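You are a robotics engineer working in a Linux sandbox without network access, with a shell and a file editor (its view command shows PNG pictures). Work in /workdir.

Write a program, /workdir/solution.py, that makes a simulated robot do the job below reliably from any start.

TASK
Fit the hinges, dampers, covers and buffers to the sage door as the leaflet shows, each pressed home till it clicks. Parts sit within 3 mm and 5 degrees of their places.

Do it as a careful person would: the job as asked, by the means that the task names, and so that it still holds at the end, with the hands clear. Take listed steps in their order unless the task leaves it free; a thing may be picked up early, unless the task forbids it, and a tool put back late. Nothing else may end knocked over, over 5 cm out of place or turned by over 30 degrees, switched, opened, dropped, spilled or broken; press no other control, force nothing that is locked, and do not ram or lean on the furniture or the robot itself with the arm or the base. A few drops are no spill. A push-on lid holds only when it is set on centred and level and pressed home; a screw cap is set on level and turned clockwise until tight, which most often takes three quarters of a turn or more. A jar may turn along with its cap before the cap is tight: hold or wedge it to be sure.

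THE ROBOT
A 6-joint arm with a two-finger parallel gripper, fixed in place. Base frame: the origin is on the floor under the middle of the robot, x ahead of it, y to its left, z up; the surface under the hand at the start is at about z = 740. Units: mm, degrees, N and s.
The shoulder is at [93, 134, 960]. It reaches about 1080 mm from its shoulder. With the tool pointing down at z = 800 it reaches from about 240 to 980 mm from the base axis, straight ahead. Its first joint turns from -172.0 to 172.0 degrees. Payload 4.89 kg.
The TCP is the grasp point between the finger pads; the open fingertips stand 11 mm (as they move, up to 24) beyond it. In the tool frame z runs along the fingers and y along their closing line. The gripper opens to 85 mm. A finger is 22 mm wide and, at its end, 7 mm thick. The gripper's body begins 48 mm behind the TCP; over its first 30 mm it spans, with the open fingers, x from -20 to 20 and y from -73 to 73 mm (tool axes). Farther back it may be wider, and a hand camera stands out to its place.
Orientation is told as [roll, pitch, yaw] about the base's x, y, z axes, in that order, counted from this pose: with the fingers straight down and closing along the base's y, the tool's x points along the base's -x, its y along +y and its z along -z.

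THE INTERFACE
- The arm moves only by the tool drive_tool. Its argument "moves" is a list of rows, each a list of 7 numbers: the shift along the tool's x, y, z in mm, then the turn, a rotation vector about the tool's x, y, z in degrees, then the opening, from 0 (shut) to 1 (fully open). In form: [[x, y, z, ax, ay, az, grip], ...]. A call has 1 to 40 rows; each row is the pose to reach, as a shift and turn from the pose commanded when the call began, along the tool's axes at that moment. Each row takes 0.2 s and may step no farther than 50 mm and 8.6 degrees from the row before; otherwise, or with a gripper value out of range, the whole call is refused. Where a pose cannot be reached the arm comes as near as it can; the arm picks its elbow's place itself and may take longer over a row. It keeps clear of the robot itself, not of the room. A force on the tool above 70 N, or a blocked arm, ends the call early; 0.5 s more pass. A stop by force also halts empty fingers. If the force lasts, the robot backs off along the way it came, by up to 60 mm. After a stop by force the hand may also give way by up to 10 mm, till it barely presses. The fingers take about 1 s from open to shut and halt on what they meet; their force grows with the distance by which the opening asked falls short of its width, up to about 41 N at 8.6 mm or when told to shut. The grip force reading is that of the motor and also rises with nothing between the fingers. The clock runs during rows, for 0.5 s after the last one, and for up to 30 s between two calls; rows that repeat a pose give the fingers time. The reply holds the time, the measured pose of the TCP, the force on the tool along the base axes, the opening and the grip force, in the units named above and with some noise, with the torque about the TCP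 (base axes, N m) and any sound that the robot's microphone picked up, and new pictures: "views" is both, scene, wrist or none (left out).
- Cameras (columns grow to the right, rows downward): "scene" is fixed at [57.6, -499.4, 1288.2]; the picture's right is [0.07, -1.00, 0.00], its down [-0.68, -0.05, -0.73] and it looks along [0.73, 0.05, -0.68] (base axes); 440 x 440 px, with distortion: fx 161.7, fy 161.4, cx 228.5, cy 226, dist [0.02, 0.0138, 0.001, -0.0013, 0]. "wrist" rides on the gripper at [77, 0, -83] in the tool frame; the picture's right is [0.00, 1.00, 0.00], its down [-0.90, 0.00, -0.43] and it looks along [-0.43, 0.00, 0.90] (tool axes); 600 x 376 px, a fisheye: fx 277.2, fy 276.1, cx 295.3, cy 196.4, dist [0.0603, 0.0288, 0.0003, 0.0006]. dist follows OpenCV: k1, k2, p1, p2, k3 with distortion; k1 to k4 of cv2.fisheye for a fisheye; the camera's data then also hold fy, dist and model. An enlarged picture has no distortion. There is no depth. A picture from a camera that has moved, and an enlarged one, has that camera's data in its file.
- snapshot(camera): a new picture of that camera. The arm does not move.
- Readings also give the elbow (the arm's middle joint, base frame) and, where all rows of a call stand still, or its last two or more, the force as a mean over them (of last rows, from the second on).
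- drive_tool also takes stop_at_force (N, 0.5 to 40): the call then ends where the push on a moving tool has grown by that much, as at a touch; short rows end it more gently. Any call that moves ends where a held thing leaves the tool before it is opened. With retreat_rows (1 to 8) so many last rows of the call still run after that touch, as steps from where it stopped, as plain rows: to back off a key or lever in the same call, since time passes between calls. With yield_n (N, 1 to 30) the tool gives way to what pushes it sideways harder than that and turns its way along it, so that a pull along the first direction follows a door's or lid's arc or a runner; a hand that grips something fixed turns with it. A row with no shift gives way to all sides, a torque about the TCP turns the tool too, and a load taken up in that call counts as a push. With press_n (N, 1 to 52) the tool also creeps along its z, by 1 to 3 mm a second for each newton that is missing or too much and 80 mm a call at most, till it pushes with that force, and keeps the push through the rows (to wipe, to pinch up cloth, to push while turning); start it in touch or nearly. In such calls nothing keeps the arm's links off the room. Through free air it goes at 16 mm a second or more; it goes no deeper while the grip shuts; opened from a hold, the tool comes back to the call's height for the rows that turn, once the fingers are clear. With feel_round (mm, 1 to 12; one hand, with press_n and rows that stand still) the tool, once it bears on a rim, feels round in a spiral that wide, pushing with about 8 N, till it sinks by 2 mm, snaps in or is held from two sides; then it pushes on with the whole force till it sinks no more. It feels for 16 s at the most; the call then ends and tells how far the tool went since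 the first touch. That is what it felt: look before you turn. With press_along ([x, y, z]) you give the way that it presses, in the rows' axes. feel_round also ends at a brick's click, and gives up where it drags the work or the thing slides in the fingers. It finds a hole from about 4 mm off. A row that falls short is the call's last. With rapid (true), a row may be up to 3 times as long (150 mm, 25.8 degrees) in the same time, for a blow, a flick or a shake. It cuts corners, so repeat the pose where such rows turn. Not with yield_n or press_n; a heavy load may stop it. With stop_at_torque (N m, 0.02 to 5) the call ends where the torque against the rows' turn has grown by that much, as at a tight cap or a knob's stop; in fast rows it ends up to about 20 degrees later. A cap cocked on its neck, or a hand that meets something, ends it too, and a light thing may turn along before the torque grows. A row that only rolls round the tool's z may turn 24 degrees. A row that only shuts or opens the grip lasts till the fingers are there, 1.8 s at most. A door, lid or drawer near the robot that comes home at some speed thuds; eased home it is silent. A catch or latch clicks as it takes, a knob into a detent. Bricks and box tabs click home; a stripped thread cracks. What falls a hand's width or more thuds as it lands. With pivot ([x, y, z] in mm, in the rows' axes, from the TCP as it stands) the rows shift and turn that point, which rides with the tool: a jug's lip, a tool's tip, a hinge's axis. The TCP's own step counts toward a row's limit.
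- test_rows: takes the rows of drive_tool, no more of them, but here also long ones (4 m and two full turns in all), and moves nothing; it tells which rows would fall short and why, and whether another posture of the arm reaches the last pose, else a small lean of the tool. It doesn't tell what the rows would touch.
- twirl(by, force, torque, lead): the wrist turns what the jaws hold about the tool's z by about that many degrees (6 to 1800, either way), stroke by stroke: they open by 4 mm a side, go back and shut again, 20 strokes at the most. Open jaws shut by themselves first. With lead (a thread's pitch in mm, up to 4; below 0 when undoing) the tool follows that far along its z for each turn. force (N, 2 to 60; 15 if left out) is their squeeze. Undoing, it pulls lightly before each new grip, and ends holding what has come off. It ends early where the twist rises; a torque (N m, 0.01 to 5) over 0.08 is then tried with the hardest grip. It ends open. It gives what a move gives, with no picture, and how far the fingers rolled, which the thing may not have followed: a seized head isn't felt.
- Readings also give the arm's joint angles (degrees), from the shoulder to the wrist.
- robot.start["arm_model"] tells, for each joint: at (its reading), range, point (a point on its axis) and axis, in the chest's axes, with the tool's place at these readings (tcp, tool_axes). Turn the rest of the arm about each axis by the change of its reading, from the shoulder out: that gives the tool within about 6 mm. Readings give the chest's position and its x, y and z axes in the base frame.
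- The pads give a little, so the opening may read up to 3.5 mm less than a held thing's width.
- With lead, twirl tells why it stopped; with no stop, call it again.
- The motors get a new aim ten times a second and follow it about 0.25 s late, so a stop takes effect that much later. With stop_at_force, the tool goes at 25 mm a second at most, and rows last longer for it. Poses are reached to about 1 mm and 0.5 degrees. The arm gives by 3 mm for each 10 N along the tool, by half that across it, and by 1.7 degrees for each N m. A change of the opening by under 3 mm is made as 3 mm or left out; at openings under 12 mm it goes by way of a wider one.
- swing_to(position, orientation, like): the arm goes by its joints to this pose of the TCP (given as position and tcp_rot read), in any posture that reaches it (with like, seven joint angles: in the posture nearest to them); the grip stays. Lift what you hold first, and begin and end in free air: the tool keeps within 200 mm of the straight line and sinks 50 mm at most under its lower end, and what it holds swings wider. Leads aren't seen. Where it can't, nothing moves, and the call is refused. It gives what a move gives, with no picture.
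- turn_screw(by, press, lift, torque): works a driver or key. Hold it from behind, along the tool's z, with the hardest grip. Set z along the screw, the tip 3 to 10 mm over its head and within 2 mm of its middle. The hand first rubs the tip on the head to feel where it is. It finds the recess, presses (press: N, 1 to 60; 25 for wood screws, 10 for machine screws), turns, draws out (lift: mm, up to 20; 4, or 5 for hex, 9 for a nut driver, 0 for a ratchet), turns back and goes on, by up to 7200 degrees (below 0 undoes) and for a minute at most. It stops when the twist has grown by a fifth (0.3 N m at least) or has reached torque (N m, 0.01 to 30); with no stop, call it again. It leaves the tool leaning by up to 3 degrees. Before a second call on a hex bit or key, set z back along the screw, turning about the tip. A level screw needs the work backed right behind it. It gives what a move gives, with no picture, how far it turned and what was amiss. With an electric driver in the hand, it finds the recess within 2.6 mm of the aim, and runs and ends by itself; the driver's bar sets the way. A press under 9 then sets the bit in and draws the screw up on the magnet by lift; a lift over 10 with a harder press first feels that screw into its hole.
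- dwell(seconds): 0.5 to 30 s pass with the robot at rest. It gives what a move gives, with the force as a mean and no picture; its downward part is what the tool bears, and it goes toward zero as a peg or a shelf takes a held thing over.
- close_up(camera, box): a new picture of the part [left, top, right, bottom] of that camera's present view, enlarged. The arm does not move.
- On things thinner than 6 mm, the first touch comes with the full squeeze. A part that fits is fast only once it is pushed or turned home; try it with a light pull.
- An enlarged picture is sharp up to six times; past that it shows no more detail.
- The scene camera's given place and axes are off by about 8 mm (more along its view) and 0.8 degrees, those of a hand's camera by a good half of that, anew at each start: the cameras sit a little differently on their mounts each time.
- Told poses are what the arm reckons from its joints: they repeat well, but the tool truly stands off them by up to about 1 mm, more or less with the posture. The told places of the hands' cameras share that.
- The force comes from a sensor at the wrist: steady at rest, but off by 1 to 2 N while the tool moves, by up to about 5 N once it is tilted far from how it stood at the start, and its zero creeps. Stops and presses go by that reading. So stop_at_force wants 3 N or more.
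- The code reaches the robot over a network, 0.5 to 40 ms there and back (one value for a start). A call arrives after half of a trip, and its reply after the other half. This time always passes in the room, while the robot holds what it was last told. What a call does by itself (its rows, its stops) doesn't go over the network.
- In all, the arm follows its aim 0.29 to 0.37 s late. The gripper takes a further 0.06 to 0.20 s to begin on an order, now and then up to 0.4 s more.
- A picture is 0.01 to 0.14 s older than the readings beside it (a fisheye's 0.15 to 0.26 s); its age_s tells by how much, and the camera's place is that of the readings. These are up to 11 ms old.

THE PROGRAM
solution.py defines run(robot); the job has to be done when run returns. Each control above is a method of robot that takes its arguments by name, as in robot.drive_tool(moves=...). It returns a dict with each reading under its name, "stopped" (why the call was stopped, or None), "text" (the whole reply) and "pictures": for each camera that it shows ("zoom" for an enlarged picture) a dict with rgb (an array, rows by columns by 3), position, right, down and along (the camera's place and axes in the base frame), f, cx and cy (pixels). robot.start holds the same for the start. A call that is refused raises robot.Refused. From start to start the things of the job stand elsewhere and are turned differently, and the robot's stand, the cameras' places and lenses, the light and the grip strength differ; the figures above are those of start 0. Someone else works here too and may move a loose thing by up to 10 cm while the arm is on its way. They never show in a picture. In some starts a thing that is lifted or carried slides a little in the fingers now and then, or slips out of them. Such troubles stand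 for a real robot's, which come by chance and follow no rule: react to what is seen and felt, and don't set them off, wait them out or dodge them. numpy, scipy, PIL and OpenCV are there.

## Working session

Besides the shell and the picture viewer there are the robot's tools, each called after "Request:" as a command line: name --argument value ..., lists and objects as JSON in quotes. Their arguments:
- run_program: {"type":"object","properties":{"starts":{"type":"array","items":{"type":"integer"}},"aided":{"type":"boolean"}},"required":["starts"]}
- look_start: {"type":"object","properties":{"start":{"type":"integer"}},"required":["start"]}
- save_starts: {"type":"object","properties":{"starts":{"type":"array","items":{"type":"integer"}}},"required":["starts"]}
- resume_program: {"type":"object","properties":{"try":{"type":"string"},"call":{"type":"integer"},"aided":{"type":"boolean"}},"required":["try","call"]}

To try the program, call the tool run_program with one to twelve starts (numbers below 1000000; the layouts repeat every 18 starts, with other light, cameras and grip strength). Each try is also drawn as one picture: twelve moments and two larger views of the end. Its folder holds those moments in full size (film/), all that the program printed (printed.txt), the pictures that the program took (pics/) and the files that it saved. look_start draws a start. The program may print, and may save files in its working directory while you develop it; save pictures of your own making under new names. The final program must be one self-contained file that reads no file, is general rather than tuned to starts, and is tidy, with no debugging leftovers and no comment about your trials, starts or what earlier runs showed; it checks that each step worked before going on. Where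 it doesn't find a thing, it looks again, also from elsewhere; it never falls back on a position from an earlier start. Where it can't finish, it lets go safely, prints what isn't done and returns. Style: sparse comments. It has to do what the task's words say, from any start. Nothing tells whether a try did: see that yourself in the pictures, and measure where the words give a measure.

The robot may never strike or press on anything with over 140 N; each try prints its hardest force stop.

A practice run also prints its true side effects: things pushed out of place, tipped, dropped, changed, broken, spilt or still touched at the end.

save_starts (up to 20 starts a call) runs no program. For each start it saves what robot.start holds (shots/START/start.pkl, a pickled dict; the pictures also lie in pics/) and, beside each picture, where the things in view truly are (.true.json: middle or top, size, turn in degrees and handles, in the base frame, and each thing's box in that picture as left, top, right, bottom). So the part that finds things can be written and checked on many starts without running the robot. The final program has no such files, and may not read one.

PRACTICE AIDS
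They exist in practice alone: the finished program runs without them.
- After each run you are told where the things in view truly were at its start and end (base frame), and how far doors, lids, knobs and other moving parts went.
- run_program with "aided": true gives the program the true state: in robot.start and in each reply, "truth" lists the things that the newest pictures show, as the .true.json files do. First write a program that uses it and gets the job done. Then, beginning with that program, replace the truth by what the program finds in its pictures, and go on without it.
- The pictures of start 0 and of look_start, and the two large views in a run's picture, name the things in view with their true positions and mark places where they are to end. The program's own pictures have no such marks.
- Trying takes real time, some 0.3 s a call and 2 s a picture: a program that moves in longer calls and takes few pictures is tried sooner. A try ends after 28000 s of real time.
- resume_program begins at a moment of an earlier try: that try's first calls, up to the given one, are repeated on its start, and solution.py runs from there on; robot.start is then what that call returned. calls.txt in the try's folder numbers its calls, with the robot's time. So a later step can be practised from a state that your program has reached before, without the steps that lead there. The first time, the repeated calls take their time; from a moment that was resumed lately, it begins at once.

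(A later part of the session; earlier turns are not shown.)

```bash
cd /workdir && ls && cat mk.sh && wc -l src/*.py && cat src/a_geom.py src/b_shape.py src/c_models.py
```

```text
base.py
base2.py
dev.py
fitprim.py
fix4.npy
kin.py
mk.sh
mont.py
pics
runs
sheet.py
shots
solution.py
src
start0
t1.py
t2.out
t2.py
t3.py
t4.py
t5.py
t6.py
view
x1.py
x2.py
x3.py
x4.py
x5.py
x6.py
x_dev.py
x_k.py
x_survey.py
#!/bin/bash
cat /workdir/src/*.py "$@" > /workdir/solution.py
   71 src/a_geom.py
  108 src/b_shape.py
   53 src/c_models.py
  172 src/d_view.py
  184 src/e_arm.py
  142 src/f_room.py
  104 src/g_door.py
   58 src/h_kinds.py
  116 src/i_sight.py
   96 src/j_plan.py
 1104 total
from collections import namedtuple
from functools import lru_cache
from itertools import product

import cv2
import numpy as np
from scipy.spatial.transform import Rotation

EX, EY, EZ = np.eye(3)


# ---------------------------------------------------------------- frames

def pose(p=(0, 0, 0), R=None):
    T = np.eye(4)
    T[:3, 3] = p
    if R is not None:
        T[:3, :3] = R
    return T


def shift(x, y, z):
    return pose((x, y, z))


def spin(vector):
    return cv2.Rodrigues(np.radians(np.asarray(vector, float)))[0]


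def turn(axis, degrees):
    return pose(R=spin(axis * degrees))


def nudge(x):
    return pose(x[:3], spin(x[3:6]))


def twist(T):
    """The shift and the rotation vector (degrees) of a pose."""
    return np.r_[T[:3, 3], Rotation.from_matrix(T[:3, :3]).as_rotvec(degrees=True)]


def inv(T):
    return pose(-T[:3, :3].T @ T[:3, 3], T[:3, :3].T)


def apply(T, points):
    return np.asarray(points, float) @ T[:3, :3].T + T[:3, 3]


def unit(v):
    v = np.asarray(v, float)
    return v / (np.linalg.norm(v, axis=-1, keepdims=True) + 1e-12)


def norm(v):
    return float(np.linalg.norm(v))


def heading(v):
    return float(np.degrees(np.arctan2(v[1], v[0])))


def flat(x, y, z, yaw):
    return shift(x, y, z) @ turn(EZ, yaw)


def angle(a, b):
    return float(np.degrees(np.arccos(np.clip(unit(a) @ unit(b), -1, 1))))


# ---------------------------------------------------------------- shapes

class Prism:
    """A convex prism with rounded edges, and sample points along those edges.

    tone is -1 for a body darker than what lies round it, 1 for a lighter one, 0 if unknown.
    """

    def __init__(self, outline, z0, z1, r=0.0, at=None, tone=0, weight=1.0, crease=0.0, gap=1.5):
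        at = np.eye(4) if at is None else at
        a = np.asarray(outline, float)
        b = np.roll(a, -1, 0)
        along = np.c_[unit(b - a), np.zeros(len(a))]
        out = np.cross(along, EZ)
        self.solid = z1 - z0 > 0.3
        z0, z1 = z0 + r, z1 - r
        rows = []
        for i in range(len(a)):
            n = max(1, round(norm(b[i] - a[i]) / gap))
            for s in (np.arange(n) + 0.5) / n:
                xy = a[i] + s * (b[i] - a[i])
                if self.solid:
                    rows.append([*xy, z1, *along[i], *out[i], *EZ, crease])
                    rows.append([*xy, z0, *along[i], *out[i], *-EZ, crease])
                else:
                    rows.append([*xy, z1, *along[i], *(0.01 * out[i] - EZ), *EZ, 0])
            n = int((z1 - z0) / gap)
            sharp = out[i] @ out[i - 1] < 0.5
            for s in (np.arange(n) + 0.5) / max(n, 1):
                rows.append([*a[i], z0 + s * (z1 - z0), *EZ, *out[i], *out[i - 1], crease * sharp])
        rows = np.array(rows)
        R = at[:3, :3]
        self.table = np.c_[apply(at, rows[:, :3]), rows[:, 3:6] @ R.T, rows[:, 6:9] @ R.T, rows[:, 9:12] @ R.T,
                           rows[:, 12], np.tile([r, tone, weight], (len(rows), 1))]
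        self.normals = np.vstack([out, EZ, -EZ]) @ R.T
        self.offsets = np.r_[(out[:, :2] * a).sum(1), z1, -z0] + r + self.normals @ at[:3, 3]
        self.corners = apply(at, np.vstack([np.c_[a + r * unit(out + np.roll(out, 1, 0))[:, :2], np.full(len(a), z)]
                                            for z in (z0 - r, z1 + r)]))

    def span(self, eye, points, grow):
        """Where the rays from eye through points enter and leave, as shares of their length."""
        rate = (points - eye) @ self.normals.T
        room = self.offsets + grow - self.normals @ eye
        with np.errstate(divide="ignore", invalid="ignore"):
            t = room / rate
        return np.where(rate < 0, t, -np.inf).max(1), np.where(rate >= 0, t, np.inf).min(1)


def box(x0, x1, y0, y1, z0, z1, r=0.0, **kw):
    return Prism([(x0 + r, y0 + r), (x1 - r, y0 + r), (x1 - r, y1 - r), (x0 + r, y1 - r)], z0, z1, r, **kw)


def cylinder(x, y, radius, z0, z1, r=0.0, sides=28, **kw):
    a = np.arange(sides) * 2 * np.pi / sides
    radius = (radius - r) / np.cos(np.pi / sides)
    return Prism(np.c_[x + radius * np.cos(a), y + radius * np.sin(a)], z0, z1, r, **kw)


def plate(x0, x1, y0, y1, z0, z1, corner, r=0.0, **kw):
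    outline = []
    for k, (x, y) in enumerate([(x1 - corner, y1 - corner), (x0 + corner, y1 - corner),
                                (x0 + corner, y0 + corner), (x1 - corner, y0 + corner)]):
        a = np.radians(90 * k + np.linspace(0, 90, 5))
        outline += list(np.c_[x + (corner - r) * np.cos(a), y + (corner - r) * np.sin(a)])
    return Prism(outline, z0, z1, r, **kw)


class Shape:
    """A body made of prisms. Of a plain one, only the outer silhouette shows in a picture.

    It is taken to hide what lies behind it and within halo of its outline.
    """

    def __init__(self, prisms, plain=False, halo=0.4):
        self.prisms, self.plain, self.halo = prisms, plain, halo
        self.table = np.vstack([p.table for p in prisms])
        self.owner = np.concatenate([np.full(len(p.table), i) for i, p in enumerate(prisms)])
        self.corners = np.vstack([p.corners for p in prisms])
        self.middle = (self.corners.min(0) + self.corners.max(0)) / 2

    def hides(self, eye, points):
        hidden = np.zeros(len(points), bool)
        for prism in self.prisms:
            near, far = prism.span(eye, points, self.halo)
            hidden |= (near < far) & (near < 1) & (far > 0)
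        return hidden

    def edges(self, eye):
        """The edge points in sight from eye, with their outward directions, tones and weights."""
        t = self.table
        ray = unit(t[:, :3] - eye)
        front1, front2 = (ray * t[:, 6:9]).sum(1) < 0, (ray * t[:, 9:12]).sum(1) < 0
        rim = front1 != front2
        keep = (rim | (front1 & front2 & (t[:, 12] > 0))) & (t[:, 15] > 0)
        t, ray, rim, owner = t[keep], ray[keep], rim[keep], self.owner[keep]
        both = unit(t[:, 6:9] + t[:, 9:12])
        side = unit(np.cross(t[:, 3:6], ray))
        side *= np.where(rim, np.sign((side * both).sum(1)), np.sign((side * t[:, 6:9]).sum(1)))[:, None]
        points = t[:, :3] + t[:, 13:14] * np.where(rim[:, None], side, both)
        keep = np.ones(len(t), bool)
        for i, prism in enumerate(self.prisms):
            if prism.solid:
                near, far = prism.span(eye, points, -0.05)
                keep &= ~((near < far) & ((near < 1) | self.plain) & (owner != i))
        weight = t[:, 15] * np.where(rim, 1, t[:, 12])
        return points[keep], t[keep, 3:6], side[keep], t[keep, 14], weight[keep]


# ---------------------------------------------------------------- the things of the job
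# The door's frame: its top face's middle, y toward the hinge edge. A part's frame is parallel to
# that once the part is fitted.

TABLE = 740.0
DOOR_HEIGHT = 46.0
BORES = [(-110, 87.5), (110, 87.5)]
BUFFER_HOLES = [(-150, -85), (150, -85)]


def hole(x, y, radius, **kw):
    return cylinder(x, y, radius, -0.01, 0, sides=48 if radius > 10 else 24, tone=-1, **kw)


BORE = Shape([hole(0, 0, 17.5), hole(-22.5, -9.5, 4), hole(22.5, -9.5, 4)])
BUFFER_HOLE = Shape([hole(0, 0, 2.5, at=shift(0, 0, -0.7))])
DOOR_HOLES = Shape([hole(x + dx, y + dy, r) for x, y in BORES for dx, dy, r in ((0, 0, 17.5), (-22.5, -9.5, 4), (22.5, -9.5, 4))]
                   + [hole(x, y, 2.5, at=shift(0, 0, -0.7)) for x, y in BUFFER_HOLES])
DOOR = Shape(DOOR_HOLES.prisms + [box(-180, 180, -110, 110, -0.01, 0, gap=4, weight=0.5)])
SLAB = Shape([box(-180, 180, -110, 110, -19, 0, gap=99)])
JIG = Shape([box(*sides, -DOOR_HEIGHT, top, gap=99) for *sides, top in (
    (-180, 180, -110, -55, 0), (-180, 180, 55, 110, 0), (-180, -125, -110, 110, 0), (125, 180, -110, 110, 0),
    (-201, 201, -61, 61, -6), (-101, 101, -130, 0, -6), (-152, 152, 0, 122, -6), (-206, 206, -134, 172, -37),
    (-118, -102, 121, 163, 8), (102, 118, 121, 163, 8))], halo=-0.8)
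SCREWS = Shape([cylinder(x, y, 6, -37, -36, sides=10) for x in (-194, 194) for y in (-122, 160)])
REST = Shape([box(-95, 95, -70, 70, 0, 12, 0.5, crease=1, gap=4), box(-80, 80, 50.5, 65, 12, 32, 0.5, crease=1, gap=4)],
             halo=-0.8)
LEAFLET = Shape([Prism([(-96.5, 0), (96.5, 0), (38, 265)], -210, 210, at=pose(R=np.c_[EY, EZ, EX]), gap=10)])

HINGE = Shape([plate(-31, 31, -21, -1, 0, 2, 5, 0.3),
               cylinder(0, 0, 17.2, -11.5, 0, 1.5, sides=36),
               box(-8.9, 8.9, 10.3, 78, 8, 22, 0.6),
               box(-6.4, 6.4, 2.2, 15, 0, 12.5, 1.2, weight=0.5),
               box(-11, 11, -1, 14, 0, 0.29, tone=-1),
               *[cylinder(x, -9.5, 3.9, 2, 3.5, 0.2, sides=16) for x in (-22.5, 22.5)],
               *[cylinder(x, -9.5, 3.6, -10, 0, 0.8, sides=16) for x in (-22.5, 22.5)],
               *[cylinder(0, y, 3.4, 22, 22.1, sides=16, tone=-1, weight=2) for y in (30, 60)],
               *[box(-7.6, 7.6, y - 1, y + 1, 21, 24, 0.7, weight=0.3) for y in (12.3, 45.3, 76.3)]])
CUP_COVER = Shape([box(-33.8, 33.8, -11.3, 11.3, 0, 4.5, 2, tone=-1),
                   box(-33.8, 33.8, -11.3, -9.3, -3.5, 0, 0.7, tone=-1),
                   box(-33.8, -31.8, -9.3, 11.3, -3.5, 0, 0.7, tone=-1),
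                   box(31.8, 33.8, -9.3, 11.3, -3.5, 0, 0.7, tone=-1)], plain=True)
DAMPER = Shape([box(-11.7, 11.7, -14.9, 14.9, 0, 13.2, 1.4),
                box(-11.7, -9.6, -14.8, 14.8, -7.8, 0, 0.5, tone=-1),
                box(9.6, 11.7, -14.8, 14.8, -7.8, 0, 0.5, tone=-1),
                cylinder(0, 7.55, 3, 14, 22.9, 0.4, sides=16, at=turn(EX, 90))], plain=True)
ARM_COVER = Shape([box(-11.6, 11.6, -13.85, 13.85, 0, 3.5, 1.6, tone=-1),
                   box(-11.35, -9.7, -13.8, 13.8, -8, 0, 0.5, tone=-1),
                   box(9.7, 11.35, -13.8, 13.8, -8, 0, 0.5, tone=-1)], plain=True)
BUFFER = Shape([cylinder(0, 0, 6.1, 2, 8.95, 3, sides=24), cylinder(0, 0, 6.1, 0, 5.5, 0.1, sides=24),
                cylinder(0, 0, 2.3, -6.8, 0, 0.8, sides=12)], plain=True)
```

```bash
cd /workdir && cat src/d_view.py src/e_arm.py
```

```text
# ---------------------------------------------------------------- pictures

class View:
    """A picture with its camera. fix is the camera's true pose as seen from its told one."""

    def __init__(self, picture, fix=None):
        axes = np.c_[picture["right"], picture["down"], picture["along"]]
        self.told = pose(picture["position"], Rotation.from_matrix(axes).as_matrix())
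        self.pose = self.told if fix is None else self.told @ fix
        self.rgb = np.asarray(picture["rgb"])
        self.f = np.array([picture["f"], picture.get("fy", picture["f"])], float)
        self.centre = np.array([picture["cx"], picture["cy"]], float)
        self.fisheye = picture.get("model") == "fisheye"
        self.dist = np.asarray(picture.get("dist", np.zeros(5)), float)
        self.size = np.array(self.rgb.shape[1::-1])
        self.blurred = {}

    def pixels(self, q):
        """Points in the camera's frame, as pixels."""
        q = np.atleast_2d(q)
        k = self.dist
        if self.fisheye:
            r = np.hypot(q[:, 0], q[:, 1]) + 1e-9
            a = np.arctan2(r, q[:, 2])
            xy = q[:, :2] * (a * (1 + k[0] * a ** 2 + k[1] * a ** 4 + k[2] * a ** 6 + k[3] * a ** 8) / r)[:, None]
        else:
            xy = q[:, :2] / np.maximum(q[:, 2:], 1e-3)
            if k.any():
                x, y = xy.T
                r2 = x * x + y * y
                xy = xy * (1 + k[0] * r2 + k[1] * r2 ** 2 + k[4] * r2 ** 3)[:, None] + np.c_[
                    2 * k[2] * x * y + k[3] * (r2 + 2 * x * x), k[2] * (r2 + 2 * y * y) + 2 * k[3] * x * y]
        return xy * self.f + self.centre

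    def project(self, points):
        return self.pixels(apply(inv(self.pose), points))

    def rays(self, uv):
        """The ways from the camera through the pixels of an enlarged picture."""
        xy = (np.atleast_2d(uv) - self.centre) / self.f
        return unit(np.c_[xy, np.ones(len(xy))]) @ self.pose[:3, :3].T

    def onto(self, uv, z):
        rays = self.rays(uv)
        return self.pose[:3, 3] + rays * ((z - self.pose[2, 3]) / rays[:, 2:])

    def inside(self, uv, margin=0):
        return np.all((uv >= margin) & (uv <= self.size - 1 - margin), axis=-1)

    def tones(self, blur):
        """Lightness and two hues, on a scale that hardly depends on the light's strength."""
        if blur not in self.blurred:
            r, g, b = np.log(cv2.GaussianBlur(self.rgb.astype(np.float32), (0, 0), blur) + 40).transpose(2, 0, 1)
            self.blurred[blur] = np.dstack([(r + g + b) / 3, 1.5 * (r - b), 3 * (g - (r + b) / 2)])
        return self.blurred[blur]

    def silhouette(self, shape, T, rim=0):
        """The pixels that a shape at T in the camera's frame covers, and rim more round them."""
        mask = np.zeros(self.size[::-1], np.uint8)
        for prism in shape.prisms:
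            q = apply(T, prism.corners)
            if q[:, 2].max() > 0:
                cv2.fillConvexPoly(mask, cv2.convexHull(np.clip(self.pixels(q), -9e3, 9e3).round().astype(np.int32)), 1)
        return cv2.dilate(mask, np.ones((2 * rim + 1, 2 * rim + 1))) > 0

    def edge_map(self, slack):
        """For eight directions, how clear an edge lies across each, within slack pixels of each pixel."""
        gx, gy = (cv2.Sobel(self.tones(1.0), -1, *d) * 0.45 for d in ((1, 0), (0, 1)))
        strength = np.array([np.linalg.norm(gx * np.cos(a) + gy * np.sin(a), axis=2) for a in np.arange(8) * np.pi / 8])
        clear = np.clip((strength - 0.05) / 0.15, 0, 1) * (strength > 0.9 * strength.max(0))
        disc = cv2.getStructuringElement(cv2.MORPH_ELLIPSE, (2 * slack + 1, 2 * slack + 1))
        return np.array([cv2.GaussianBlur(cv2.dilate(c.astype(np.float32), disc), (0, 0), slack) for c in clear])

    def plan(self, frame, x0, x1, y0, y1, step):
        """The picture laid out on the xy plane of a frame, and which of its cells are in view."""
        x, y = np.meshgrid(np.arange(x0, x1, step), np.arange(y0, y1, step))
        q = apply(inv(self.pose) @ frame, np.c_[x.ravel(), y.ravel(), np.zeros(x.size)])
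        uv = self.pixels(q).astype(np.float32).reshape(*x.shape, 2)
        seen = self.inside(uv, 1) & (unit(q)[:, 2] > 0.45).reshape(x.shape)
        return cv2.remap(self.rgb, uv[..., 0], uv[..., 1], cv2.INTER_LINEAR), seen


def match_edges(view, shape, T, reach, screens=()):
    """Finds the picture's edges within reach (mm) of those of a shape at T in the camera's frame.

    screens are (shape, pose in the camera's frame) of what may stand in front of it.
    """
    points, along, side, tone, weight = shape.edges(inv(T)[:3, 3])
    q = apply(T, points)
    uv = view.pixels(q)
    keep = view.inside(uv, 4)
    for other, at in screens:
        back = inv(at)
        keep &= ~other.hides(back[:3, 3], apply(back, q))
    if keep.sum() < 6:
        return None
    points, along, side, tone, weight, q, uv = (v[keep] for v in (points, along, side, tone, weight, q, uv))
    tangent = unit(view.pixels(q + 0.1 * along @ T[:3, :3].T) - uv)
    normal = np.c_[-tangent[:, 1], tangent[:, 0]]
    normal *= np.sign(((view.pixels(q + 0.1 * side @ T[:3, :3].T) - uv) * normal).sum(1))[:, None]
    scale = view.f[0] / np.median(q[:, 2])
    n = int(max(3, reach * scale))
    blur = 1.0 if n < 9 else 1.6
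    steps = np.arange(-n - 2, n + 3)
    image = view.tones(blur)
    profile = 0
    for off in (-3, -1.5, 0, 1.5, 3):
        at = (uv[:, None] + steps[None, :, None] * normal[:, None] + off * tangent[:, None]).astype(np.float32)
        profile = profile + cv2.remap(image, at[..., 0], at[..., 1], cv2.INTER_LINEAR, borderMode=cv2.BORDER_REPLICATE) / 5
    slope = (profile[:, 2:] - profile[:, :-2]) * (0.8 + blur)
    strength = np.linalg.norm(slope, axis=2) * np.where(slope[..., 0] * tone[:, None] > 0, 0.15, 1)
    left, mid, right = strength[:, :-2], strength[:, 1:-1], strength[:, 2:]
    merit = np.sqrt(mid) * (mid >= left) * (mid >= right) * np.exp(-0.7 * (steps[2:-2] / n) ** 2)
    best = merit.argmax(1)
    rows = np.arange(len(best))
    a, b, c = left[rows, best], mid[rows, best], right[rows, best]
    found = steps[2:-2][best] + np.clip((c - a) / (2 * (2 * b - a - c) + 1e-9), -0.5, 0.5)
    sure = np.clip((b - 0.04) / 0.12, 0, 1) * (merit[rows, best] > 0)
    return dict(points=points, normal=normal, goal=((uv + found[:, None] * normal) * normal).sum(1),
                weight=weight, sure=sure, scale=scale, uv=uv, found=found)


def align(jobs, place, spread, reaches):
    """Fits a model to the edges in some pictures.

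    jobs are (view, shape, screens); place(x) gives each shape's pose in its camera's frame; spread
    is how far each of the numbers x may stray from zero. Returns x and the share of edges that fit.
    """
    spread = np.asarray(spread, float)
    x = np.zeros(len(spread))
    for reach in reaches:
        found = [match_edges(view, shape, T, reach, screens) for (view, shape, screens), T in zip(jobs, place(x))]
        used = [m for m in found if m]
        if not used:
            return x, 0.0
        weight = np.concatenate([m["weight"] for m in used])
        sure = np.concatenate([m["sure"] for m in used])

        def misses(x):
            return np.concatenate([((job[0].pixels(apply(T, m["points"])) * m["normal"]).sum(1) - m["goal"]) / m["scale"]
                                   for job, T, m in zip(jobs, place(x), found) if m])

        miss = misses(x)
        slope = np.array([(misses(x + 1e-3 * e) - miss) / 1e-3 for e in np.eye(len(x))]).T
        step = np.zeros(len(x))
        for width in np.maximum(reach * np.array([0.7, 0.45, 0.3, 0.2]), 0.12):
            w = weight * sure / (1 + ((miss + slope @ step) / width) ** 2) ** 2 / (0.35 + 0.3 * reach) ** 2
            step = -np.linalg.solve(slope.T @ (slope * w[:, None]) + np.diag(spread ** -2),
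                                    slope.T @ (w * miss) + x * spread ** -2)
        x = x + step
    near = np.concatenate([np.full(len(m["sure"]), max(0.35, 1.4 / m["scale"])) for m in used])
    return x, float((weight * sure * (np.abs(misses(x)) < near)).sum() / weight.sum())


def search(view, edge_map, shape, guesses, reach, step):
    """Slides each guessed pose about on the level to where most edges fit. Returns the poses, best first."""
    grid = np.arange(-reach, reach + step / 2, step)
    slides = np.array([(x, y, 0) for x in grid for y in grid if np.hypot(x, y) <= reach + step / 2])
    found = []
    for T in guesses:
        points, along, _, _, weight = shape.edges(apply(inv(T), view.pose[:3, 3]))
        some = slice(None, None, max(1, len(points) // 70))
        points, along, weight = apply(T, points[some]), along[some] @ T[:3, :3].T, weight[some]
        du, dv = (view.project(points + 0.1 * along) - view.project(points)).T
        across = np.round(np.arctan2(du, -dv) / (np.pi / 8)).astype(int) % 8
        uv = view.project((points + slides[:, None]).reshape(-1, 3)).reshape(len(slides), -1, 2)
        u, v = np.clip(uv, 0, view.size - 1).round().astype(int).transpose(2, 0, 1)
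        score = (edge_map[across, v, u] * view.inside(uv)) @ weight / weight.sum()
        found.append((score.max(), shift(*slides[score.argmax()]) @ T))
    return [T for _, T in sorted(found, key=lambda f: -f[0])]


# ---------------------------------------------------------------- the arm

DOWN = np.diag([-1.0, 1.0, -1.0])
GRIP = pose(R=np.c_[-EY, -EX, -EZ])
OPEN = 85.0


def fingertip(width):
    """How far the fingertips stand beyond the TCP at an opening."""
    return np.sqrt(57.15 ** 2 - (width / 2 - 6) ** 2) - 33


@lru_cache(64)
def hand_balls(width):
    """The hand as rows of x, y, z and radius, in the tool's frame."""
    tip, half = fingertip(width), width / 2
    balls = [(88, 0, -98, 27), (55, 0, -115, 14), (0, 0, -115, 40), (0, 0, -150, 42), (0, 0, -195, 42)]
    balls += [(-52, y, z, 8) for y in (-7, 7) for z in (-84, -100, -114)]
    inner, outer = np.array([half + 7, tip - 44]), np.array([half + 25, tip - 49])
    root, knuckle = np.array([12.7, -77]), np.array([52 + min(half, 32) / 3, -59 - 0.55 * half])
    for s in (-1, 1):
        balls += [(x, s * (half + y), tip, 0) for x in np.linspace(-11, 11, 5) for y in (0, 6.5)]
        balls += [(x, s * (half + y), tip - back, 0) for x in (-11, 11) for y in (0, 6.5) for back in (5, 10)]
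        balls += [(x, s * (half + 13.5), tip - 6, 0) for x in (-7.5, 7.5)]
        balls += [(x, s * (half + 7), tip - back, 6.5) for x in (-4.5, 4.5) for back in (17, 30)]
        for a, b, share, x in ((inner, root, 0, 7), (inner, root, 0.35, 12), (inner, root, 0.7, 13),
                               (outer, knuckle, 0, 7), (outer, knuckle, 0.35, 7), (outer, knuckle, 0.7, 7),
                               (outer, knuckle, 1, 7)):
            y, z = a + share * (b - a)
            balls += [(-x, s * y, z, 7), (x, s * y, z, 7)]
        balls.append((0, s * 20, -76, 20))
    return np.array([(x, y, z, r and r + 1.5) for x, y, z, r in balls])


def finger_shape(width):
    """What of the hand can hide things from its camera."""
    tip, half = fingertip(width), width / 2
    parts = [box(-38, 38, -42, 42, -85, -62, gap=99)]
    for s in (-1, 1):
        parts.append(box(-20, 20, *sorted((0, s * (half + 34))), -85, tip - 56 - (OPEN - width) / 12, gap=99))
        for x, y0, y1, z0, z1 in ((11, 0, 7.5, -38, 0), (9, 7, 14, -38, -6), (15, 2, 34, -75, -36)):
            a, b = sorted((s * (half + y0), s * (half + y1)))
            parts.append(box(-x, x, a, b, tip + z0, tip + z1, gap=99))
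    return Shape(parts)


class Kinematics:
    """Joint angles and tool poses of the arm, with its elbow up."""

    def __init__(self, start):
        model = start["arm_model"]
        used = [0, 1, 3, 4, 5, 6]
        points, axes = np.array(model["point"])[used], np.array(model["axis"])[used]
        self.low, self.high = np.array(model["range"], float)[used].T
        self.base = np.array(start["chest position"]) + points[0]
        across = unit(axes[1])
        planar = points - np.outer(points @ across, across)
        self.upper, self.fore = norm(planar[2] - planar[1]), norm(planar[3] - planar[2])
        self.offset = (points[4] - points[0]) @ across
        self.link = abs((points[5] - points[4]) @ unit(axes[4]))
        self.length = (model["tcp"] - points[4]) @ unit(axes[5])

    def forward(self, q):
        """The tool's pose, and balls round the wrist and the forearm."""
        a = np.radians(q)
        out = np.array([np.cos(a[0]), np.sin(a[0]), 0])
        across = np.array([-out[1], out[0], 0])
        elbow = self.base + self.upper * (np.sin(a[1]) * out + np.cos(a[1]) * EZ)
        wrist = elbow + self.fore * (np.sin(a[1] + a[2]) * out + np.cos(a[1] + a[2]) * EZ)
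        c, s = np.cos(a[3] - a[1] - a[2]), np.sin(a[3] - a[1] - a[2])
        link = c * out + s * EZ
        z = np.sin(a[4]) * (s * out - c * EZ) + np.cos(a[4]) * across
        x = -np.cos(a[5]) * link - np.sin(a[5]) * np.cross(z, link)
        corner = wrist + self.offset * across
        hub = corner + self.link * link
        balls = np.c_[[hub - 15 * z, corner - 15 * link, wrist, 0.7 * wrist + 0.3 * elbow], [52, 52, 58, 45]]
        return pose(hub + self.length * z, np.c_[x, np.cross(z, x), z]), balls

    def inverse(self, T, side=1):
        """The joint angles for a pose, with the wrist bent to one side, or None if out of reach."""
        z = T[:3, 2]
        hub = T[:3, 3] - self.length * z - self.base
        far = np.hypot(hub[0], hub[1])
        if far < self.offset + 20:
            return None
        q0 = np.arctan2(hub[1], hub[0]) - np.arcsin(self.offset / far)
        out = np.array([np.cos(q0), np.sin(q0), 0])
        across = np.array([-out[1], out[0], 0])
        link = side * np.cross(z, across)
        bend = norm(link)
        link = unit(link)
        wrist = hub - self.link * link
        c = ((wrist @ out) ** 2 + wrist[2] ** 2 - self.upper ** 2 - self.fore ** 2) / (2 * self.upper * self.fore)
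        if abs(c) > 1:
            return None
        q2 = np.arccos(c)
        q1 = np.arctan2(wrist @ out, wrist[2]) - np.arctan2(self.fore * np.sin(q2), self.upper + self.fore * c)
        q = np.degrees([q0, q1, q2, q1 + q2 + np.arctan2(link[2], link @ out), np.arctan2(side * bend, z @ across),
                        np.arctan2(-T[:3, 0] @ np.cross(z, link), -T[:3, 0] @ link)])
        q[3] = (q[3] + 76) % 360 - 76
        return q

    def solve(self, T, side=1, spare=1.0):
        """As inverse, but None also near a joint's limit, a stretched elbow or a straight wrist."""
        q = self.inverse(T, side)
        margin = spare * np.array([3, 3, 14, 3, 3, 2])
        if q is None or np.any(q < self.low + margin) or np.any(q > self.high - np.minimum(margin, 4)):
            return None
        return q if abs(np.sin(np.radians(q[4]))) > 0.25 * spare else None


class Arm:
    """The robot's moves and pictures, in base-frame poses."""

    def __init__(self, robot):
        self.robot = robot
        self.kin = Kinematics(robot.start)
        self.take(robot.start)
        self.aim, self.opening = self.tool, min(self.width, OPEN)
        self.lens = View(robot.start["pictures"]["wrist"])
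        self.mount = inv(self.tool) @ self.lens.told
        self.fix = np.eye(4)
        self.clicks = 0

    def take(self, reply):
        self.reply = reply
        self.tool = pose(reply["position"], Rotation.from_euler("xyz", reply["tcp_rot"], degrees=True).as_matrix() @ DOWN)
        self.joints = np.delete(np.array(reply["joint angles"], float), 2)
        self.side = 1 if self.joints[4] > 0 else -1
        self.width = reply["gripper_width"]
        self.force = np.array(reply.get("mean force", reply["force"]), float)
        self.stopped = reply["stopped"]

    @property
    def eye(self):
        """The hand camera's pose in the tool's frame."""
        return self.mount @ self.fix

    def drive(self, poses, opening=None, **options):
        if opening is not None:
            self.opening = float(np.clip(opening, 0, OPEN))
        back = inv(self.aim)
        rows = [[*map(float, twist(back @ T)), self.opening / OPEN] for T in poses]
        self.take(self.robot.drive_tool(moves=rows, **options))
        # rows count from the commanded pose, round which the measured one scatters a little
        miss = twist(inv(poses[-1]) @ self.tool)
        free = not self.stopped and "press_n" not in options and norm(miss) < 1.5
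        self.aim = poses[-1] @ nudge(0.25 * miss) if free else self.tool
        self.clicks += any(word in self.reply["text"].partition("heard:")[2] for word in ("snap", "click"))
        return not self.stopped

    def line(self, goal, step=40.0, start=None):
        """Poses along the straight way to goal."""
        start = self.aim if start is None else start
        way = twist(inv(start) @ goal)
        n = int(max(1, np.ceil(norm(way[:3]) / step), np.ceil(norm(way[3:]) / 7.5)))
        return [start @ nudge(way * k / n) for k in range(1, n + 1)]

    def follow(self, poses, opening=None, settle=1, **options):
        """Drives through any number of poses. False if something stopped the arm."""
        poses = list(poses) + [poses[-1]] * settle
        while poses:
            n = 1
            while n < min(len(poses), 40) and norm(twist(inv(self.tool) @ poses[n])[3:]) < 150:
                n += 1
            if not self.drive(poses[:n], opening, **options):
                return False
            poses = poses[n:]
        return True

    def picture(self, points, margin=10):
        """An enlarged picture of the hand camera that holds these points."""
        uv = self.lens.pixels(apply(inv(self.tool @ self.eye), points))
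        low, high = uv.min(0) - margin, uv.max(0) + margin
        half = np.minimum(np.maximum((high - low) / 2, 48), (self.lens.size - 2) / 2)
        middle = np.clip((low + high) / 2, half, self.lens.size - half)
        reply = self.robot.close_up(camera="wrist", box=[int(v) for v in np.r_[middle - half, middle + half]])
        self.last = reply
        view = View(reply["pictures"]["zoom"], self.fix)
        view.tool = view.told @ inv(self.mount)
        view.hand = (finger_shape(self.width), inv(self.eye))
        return view
```

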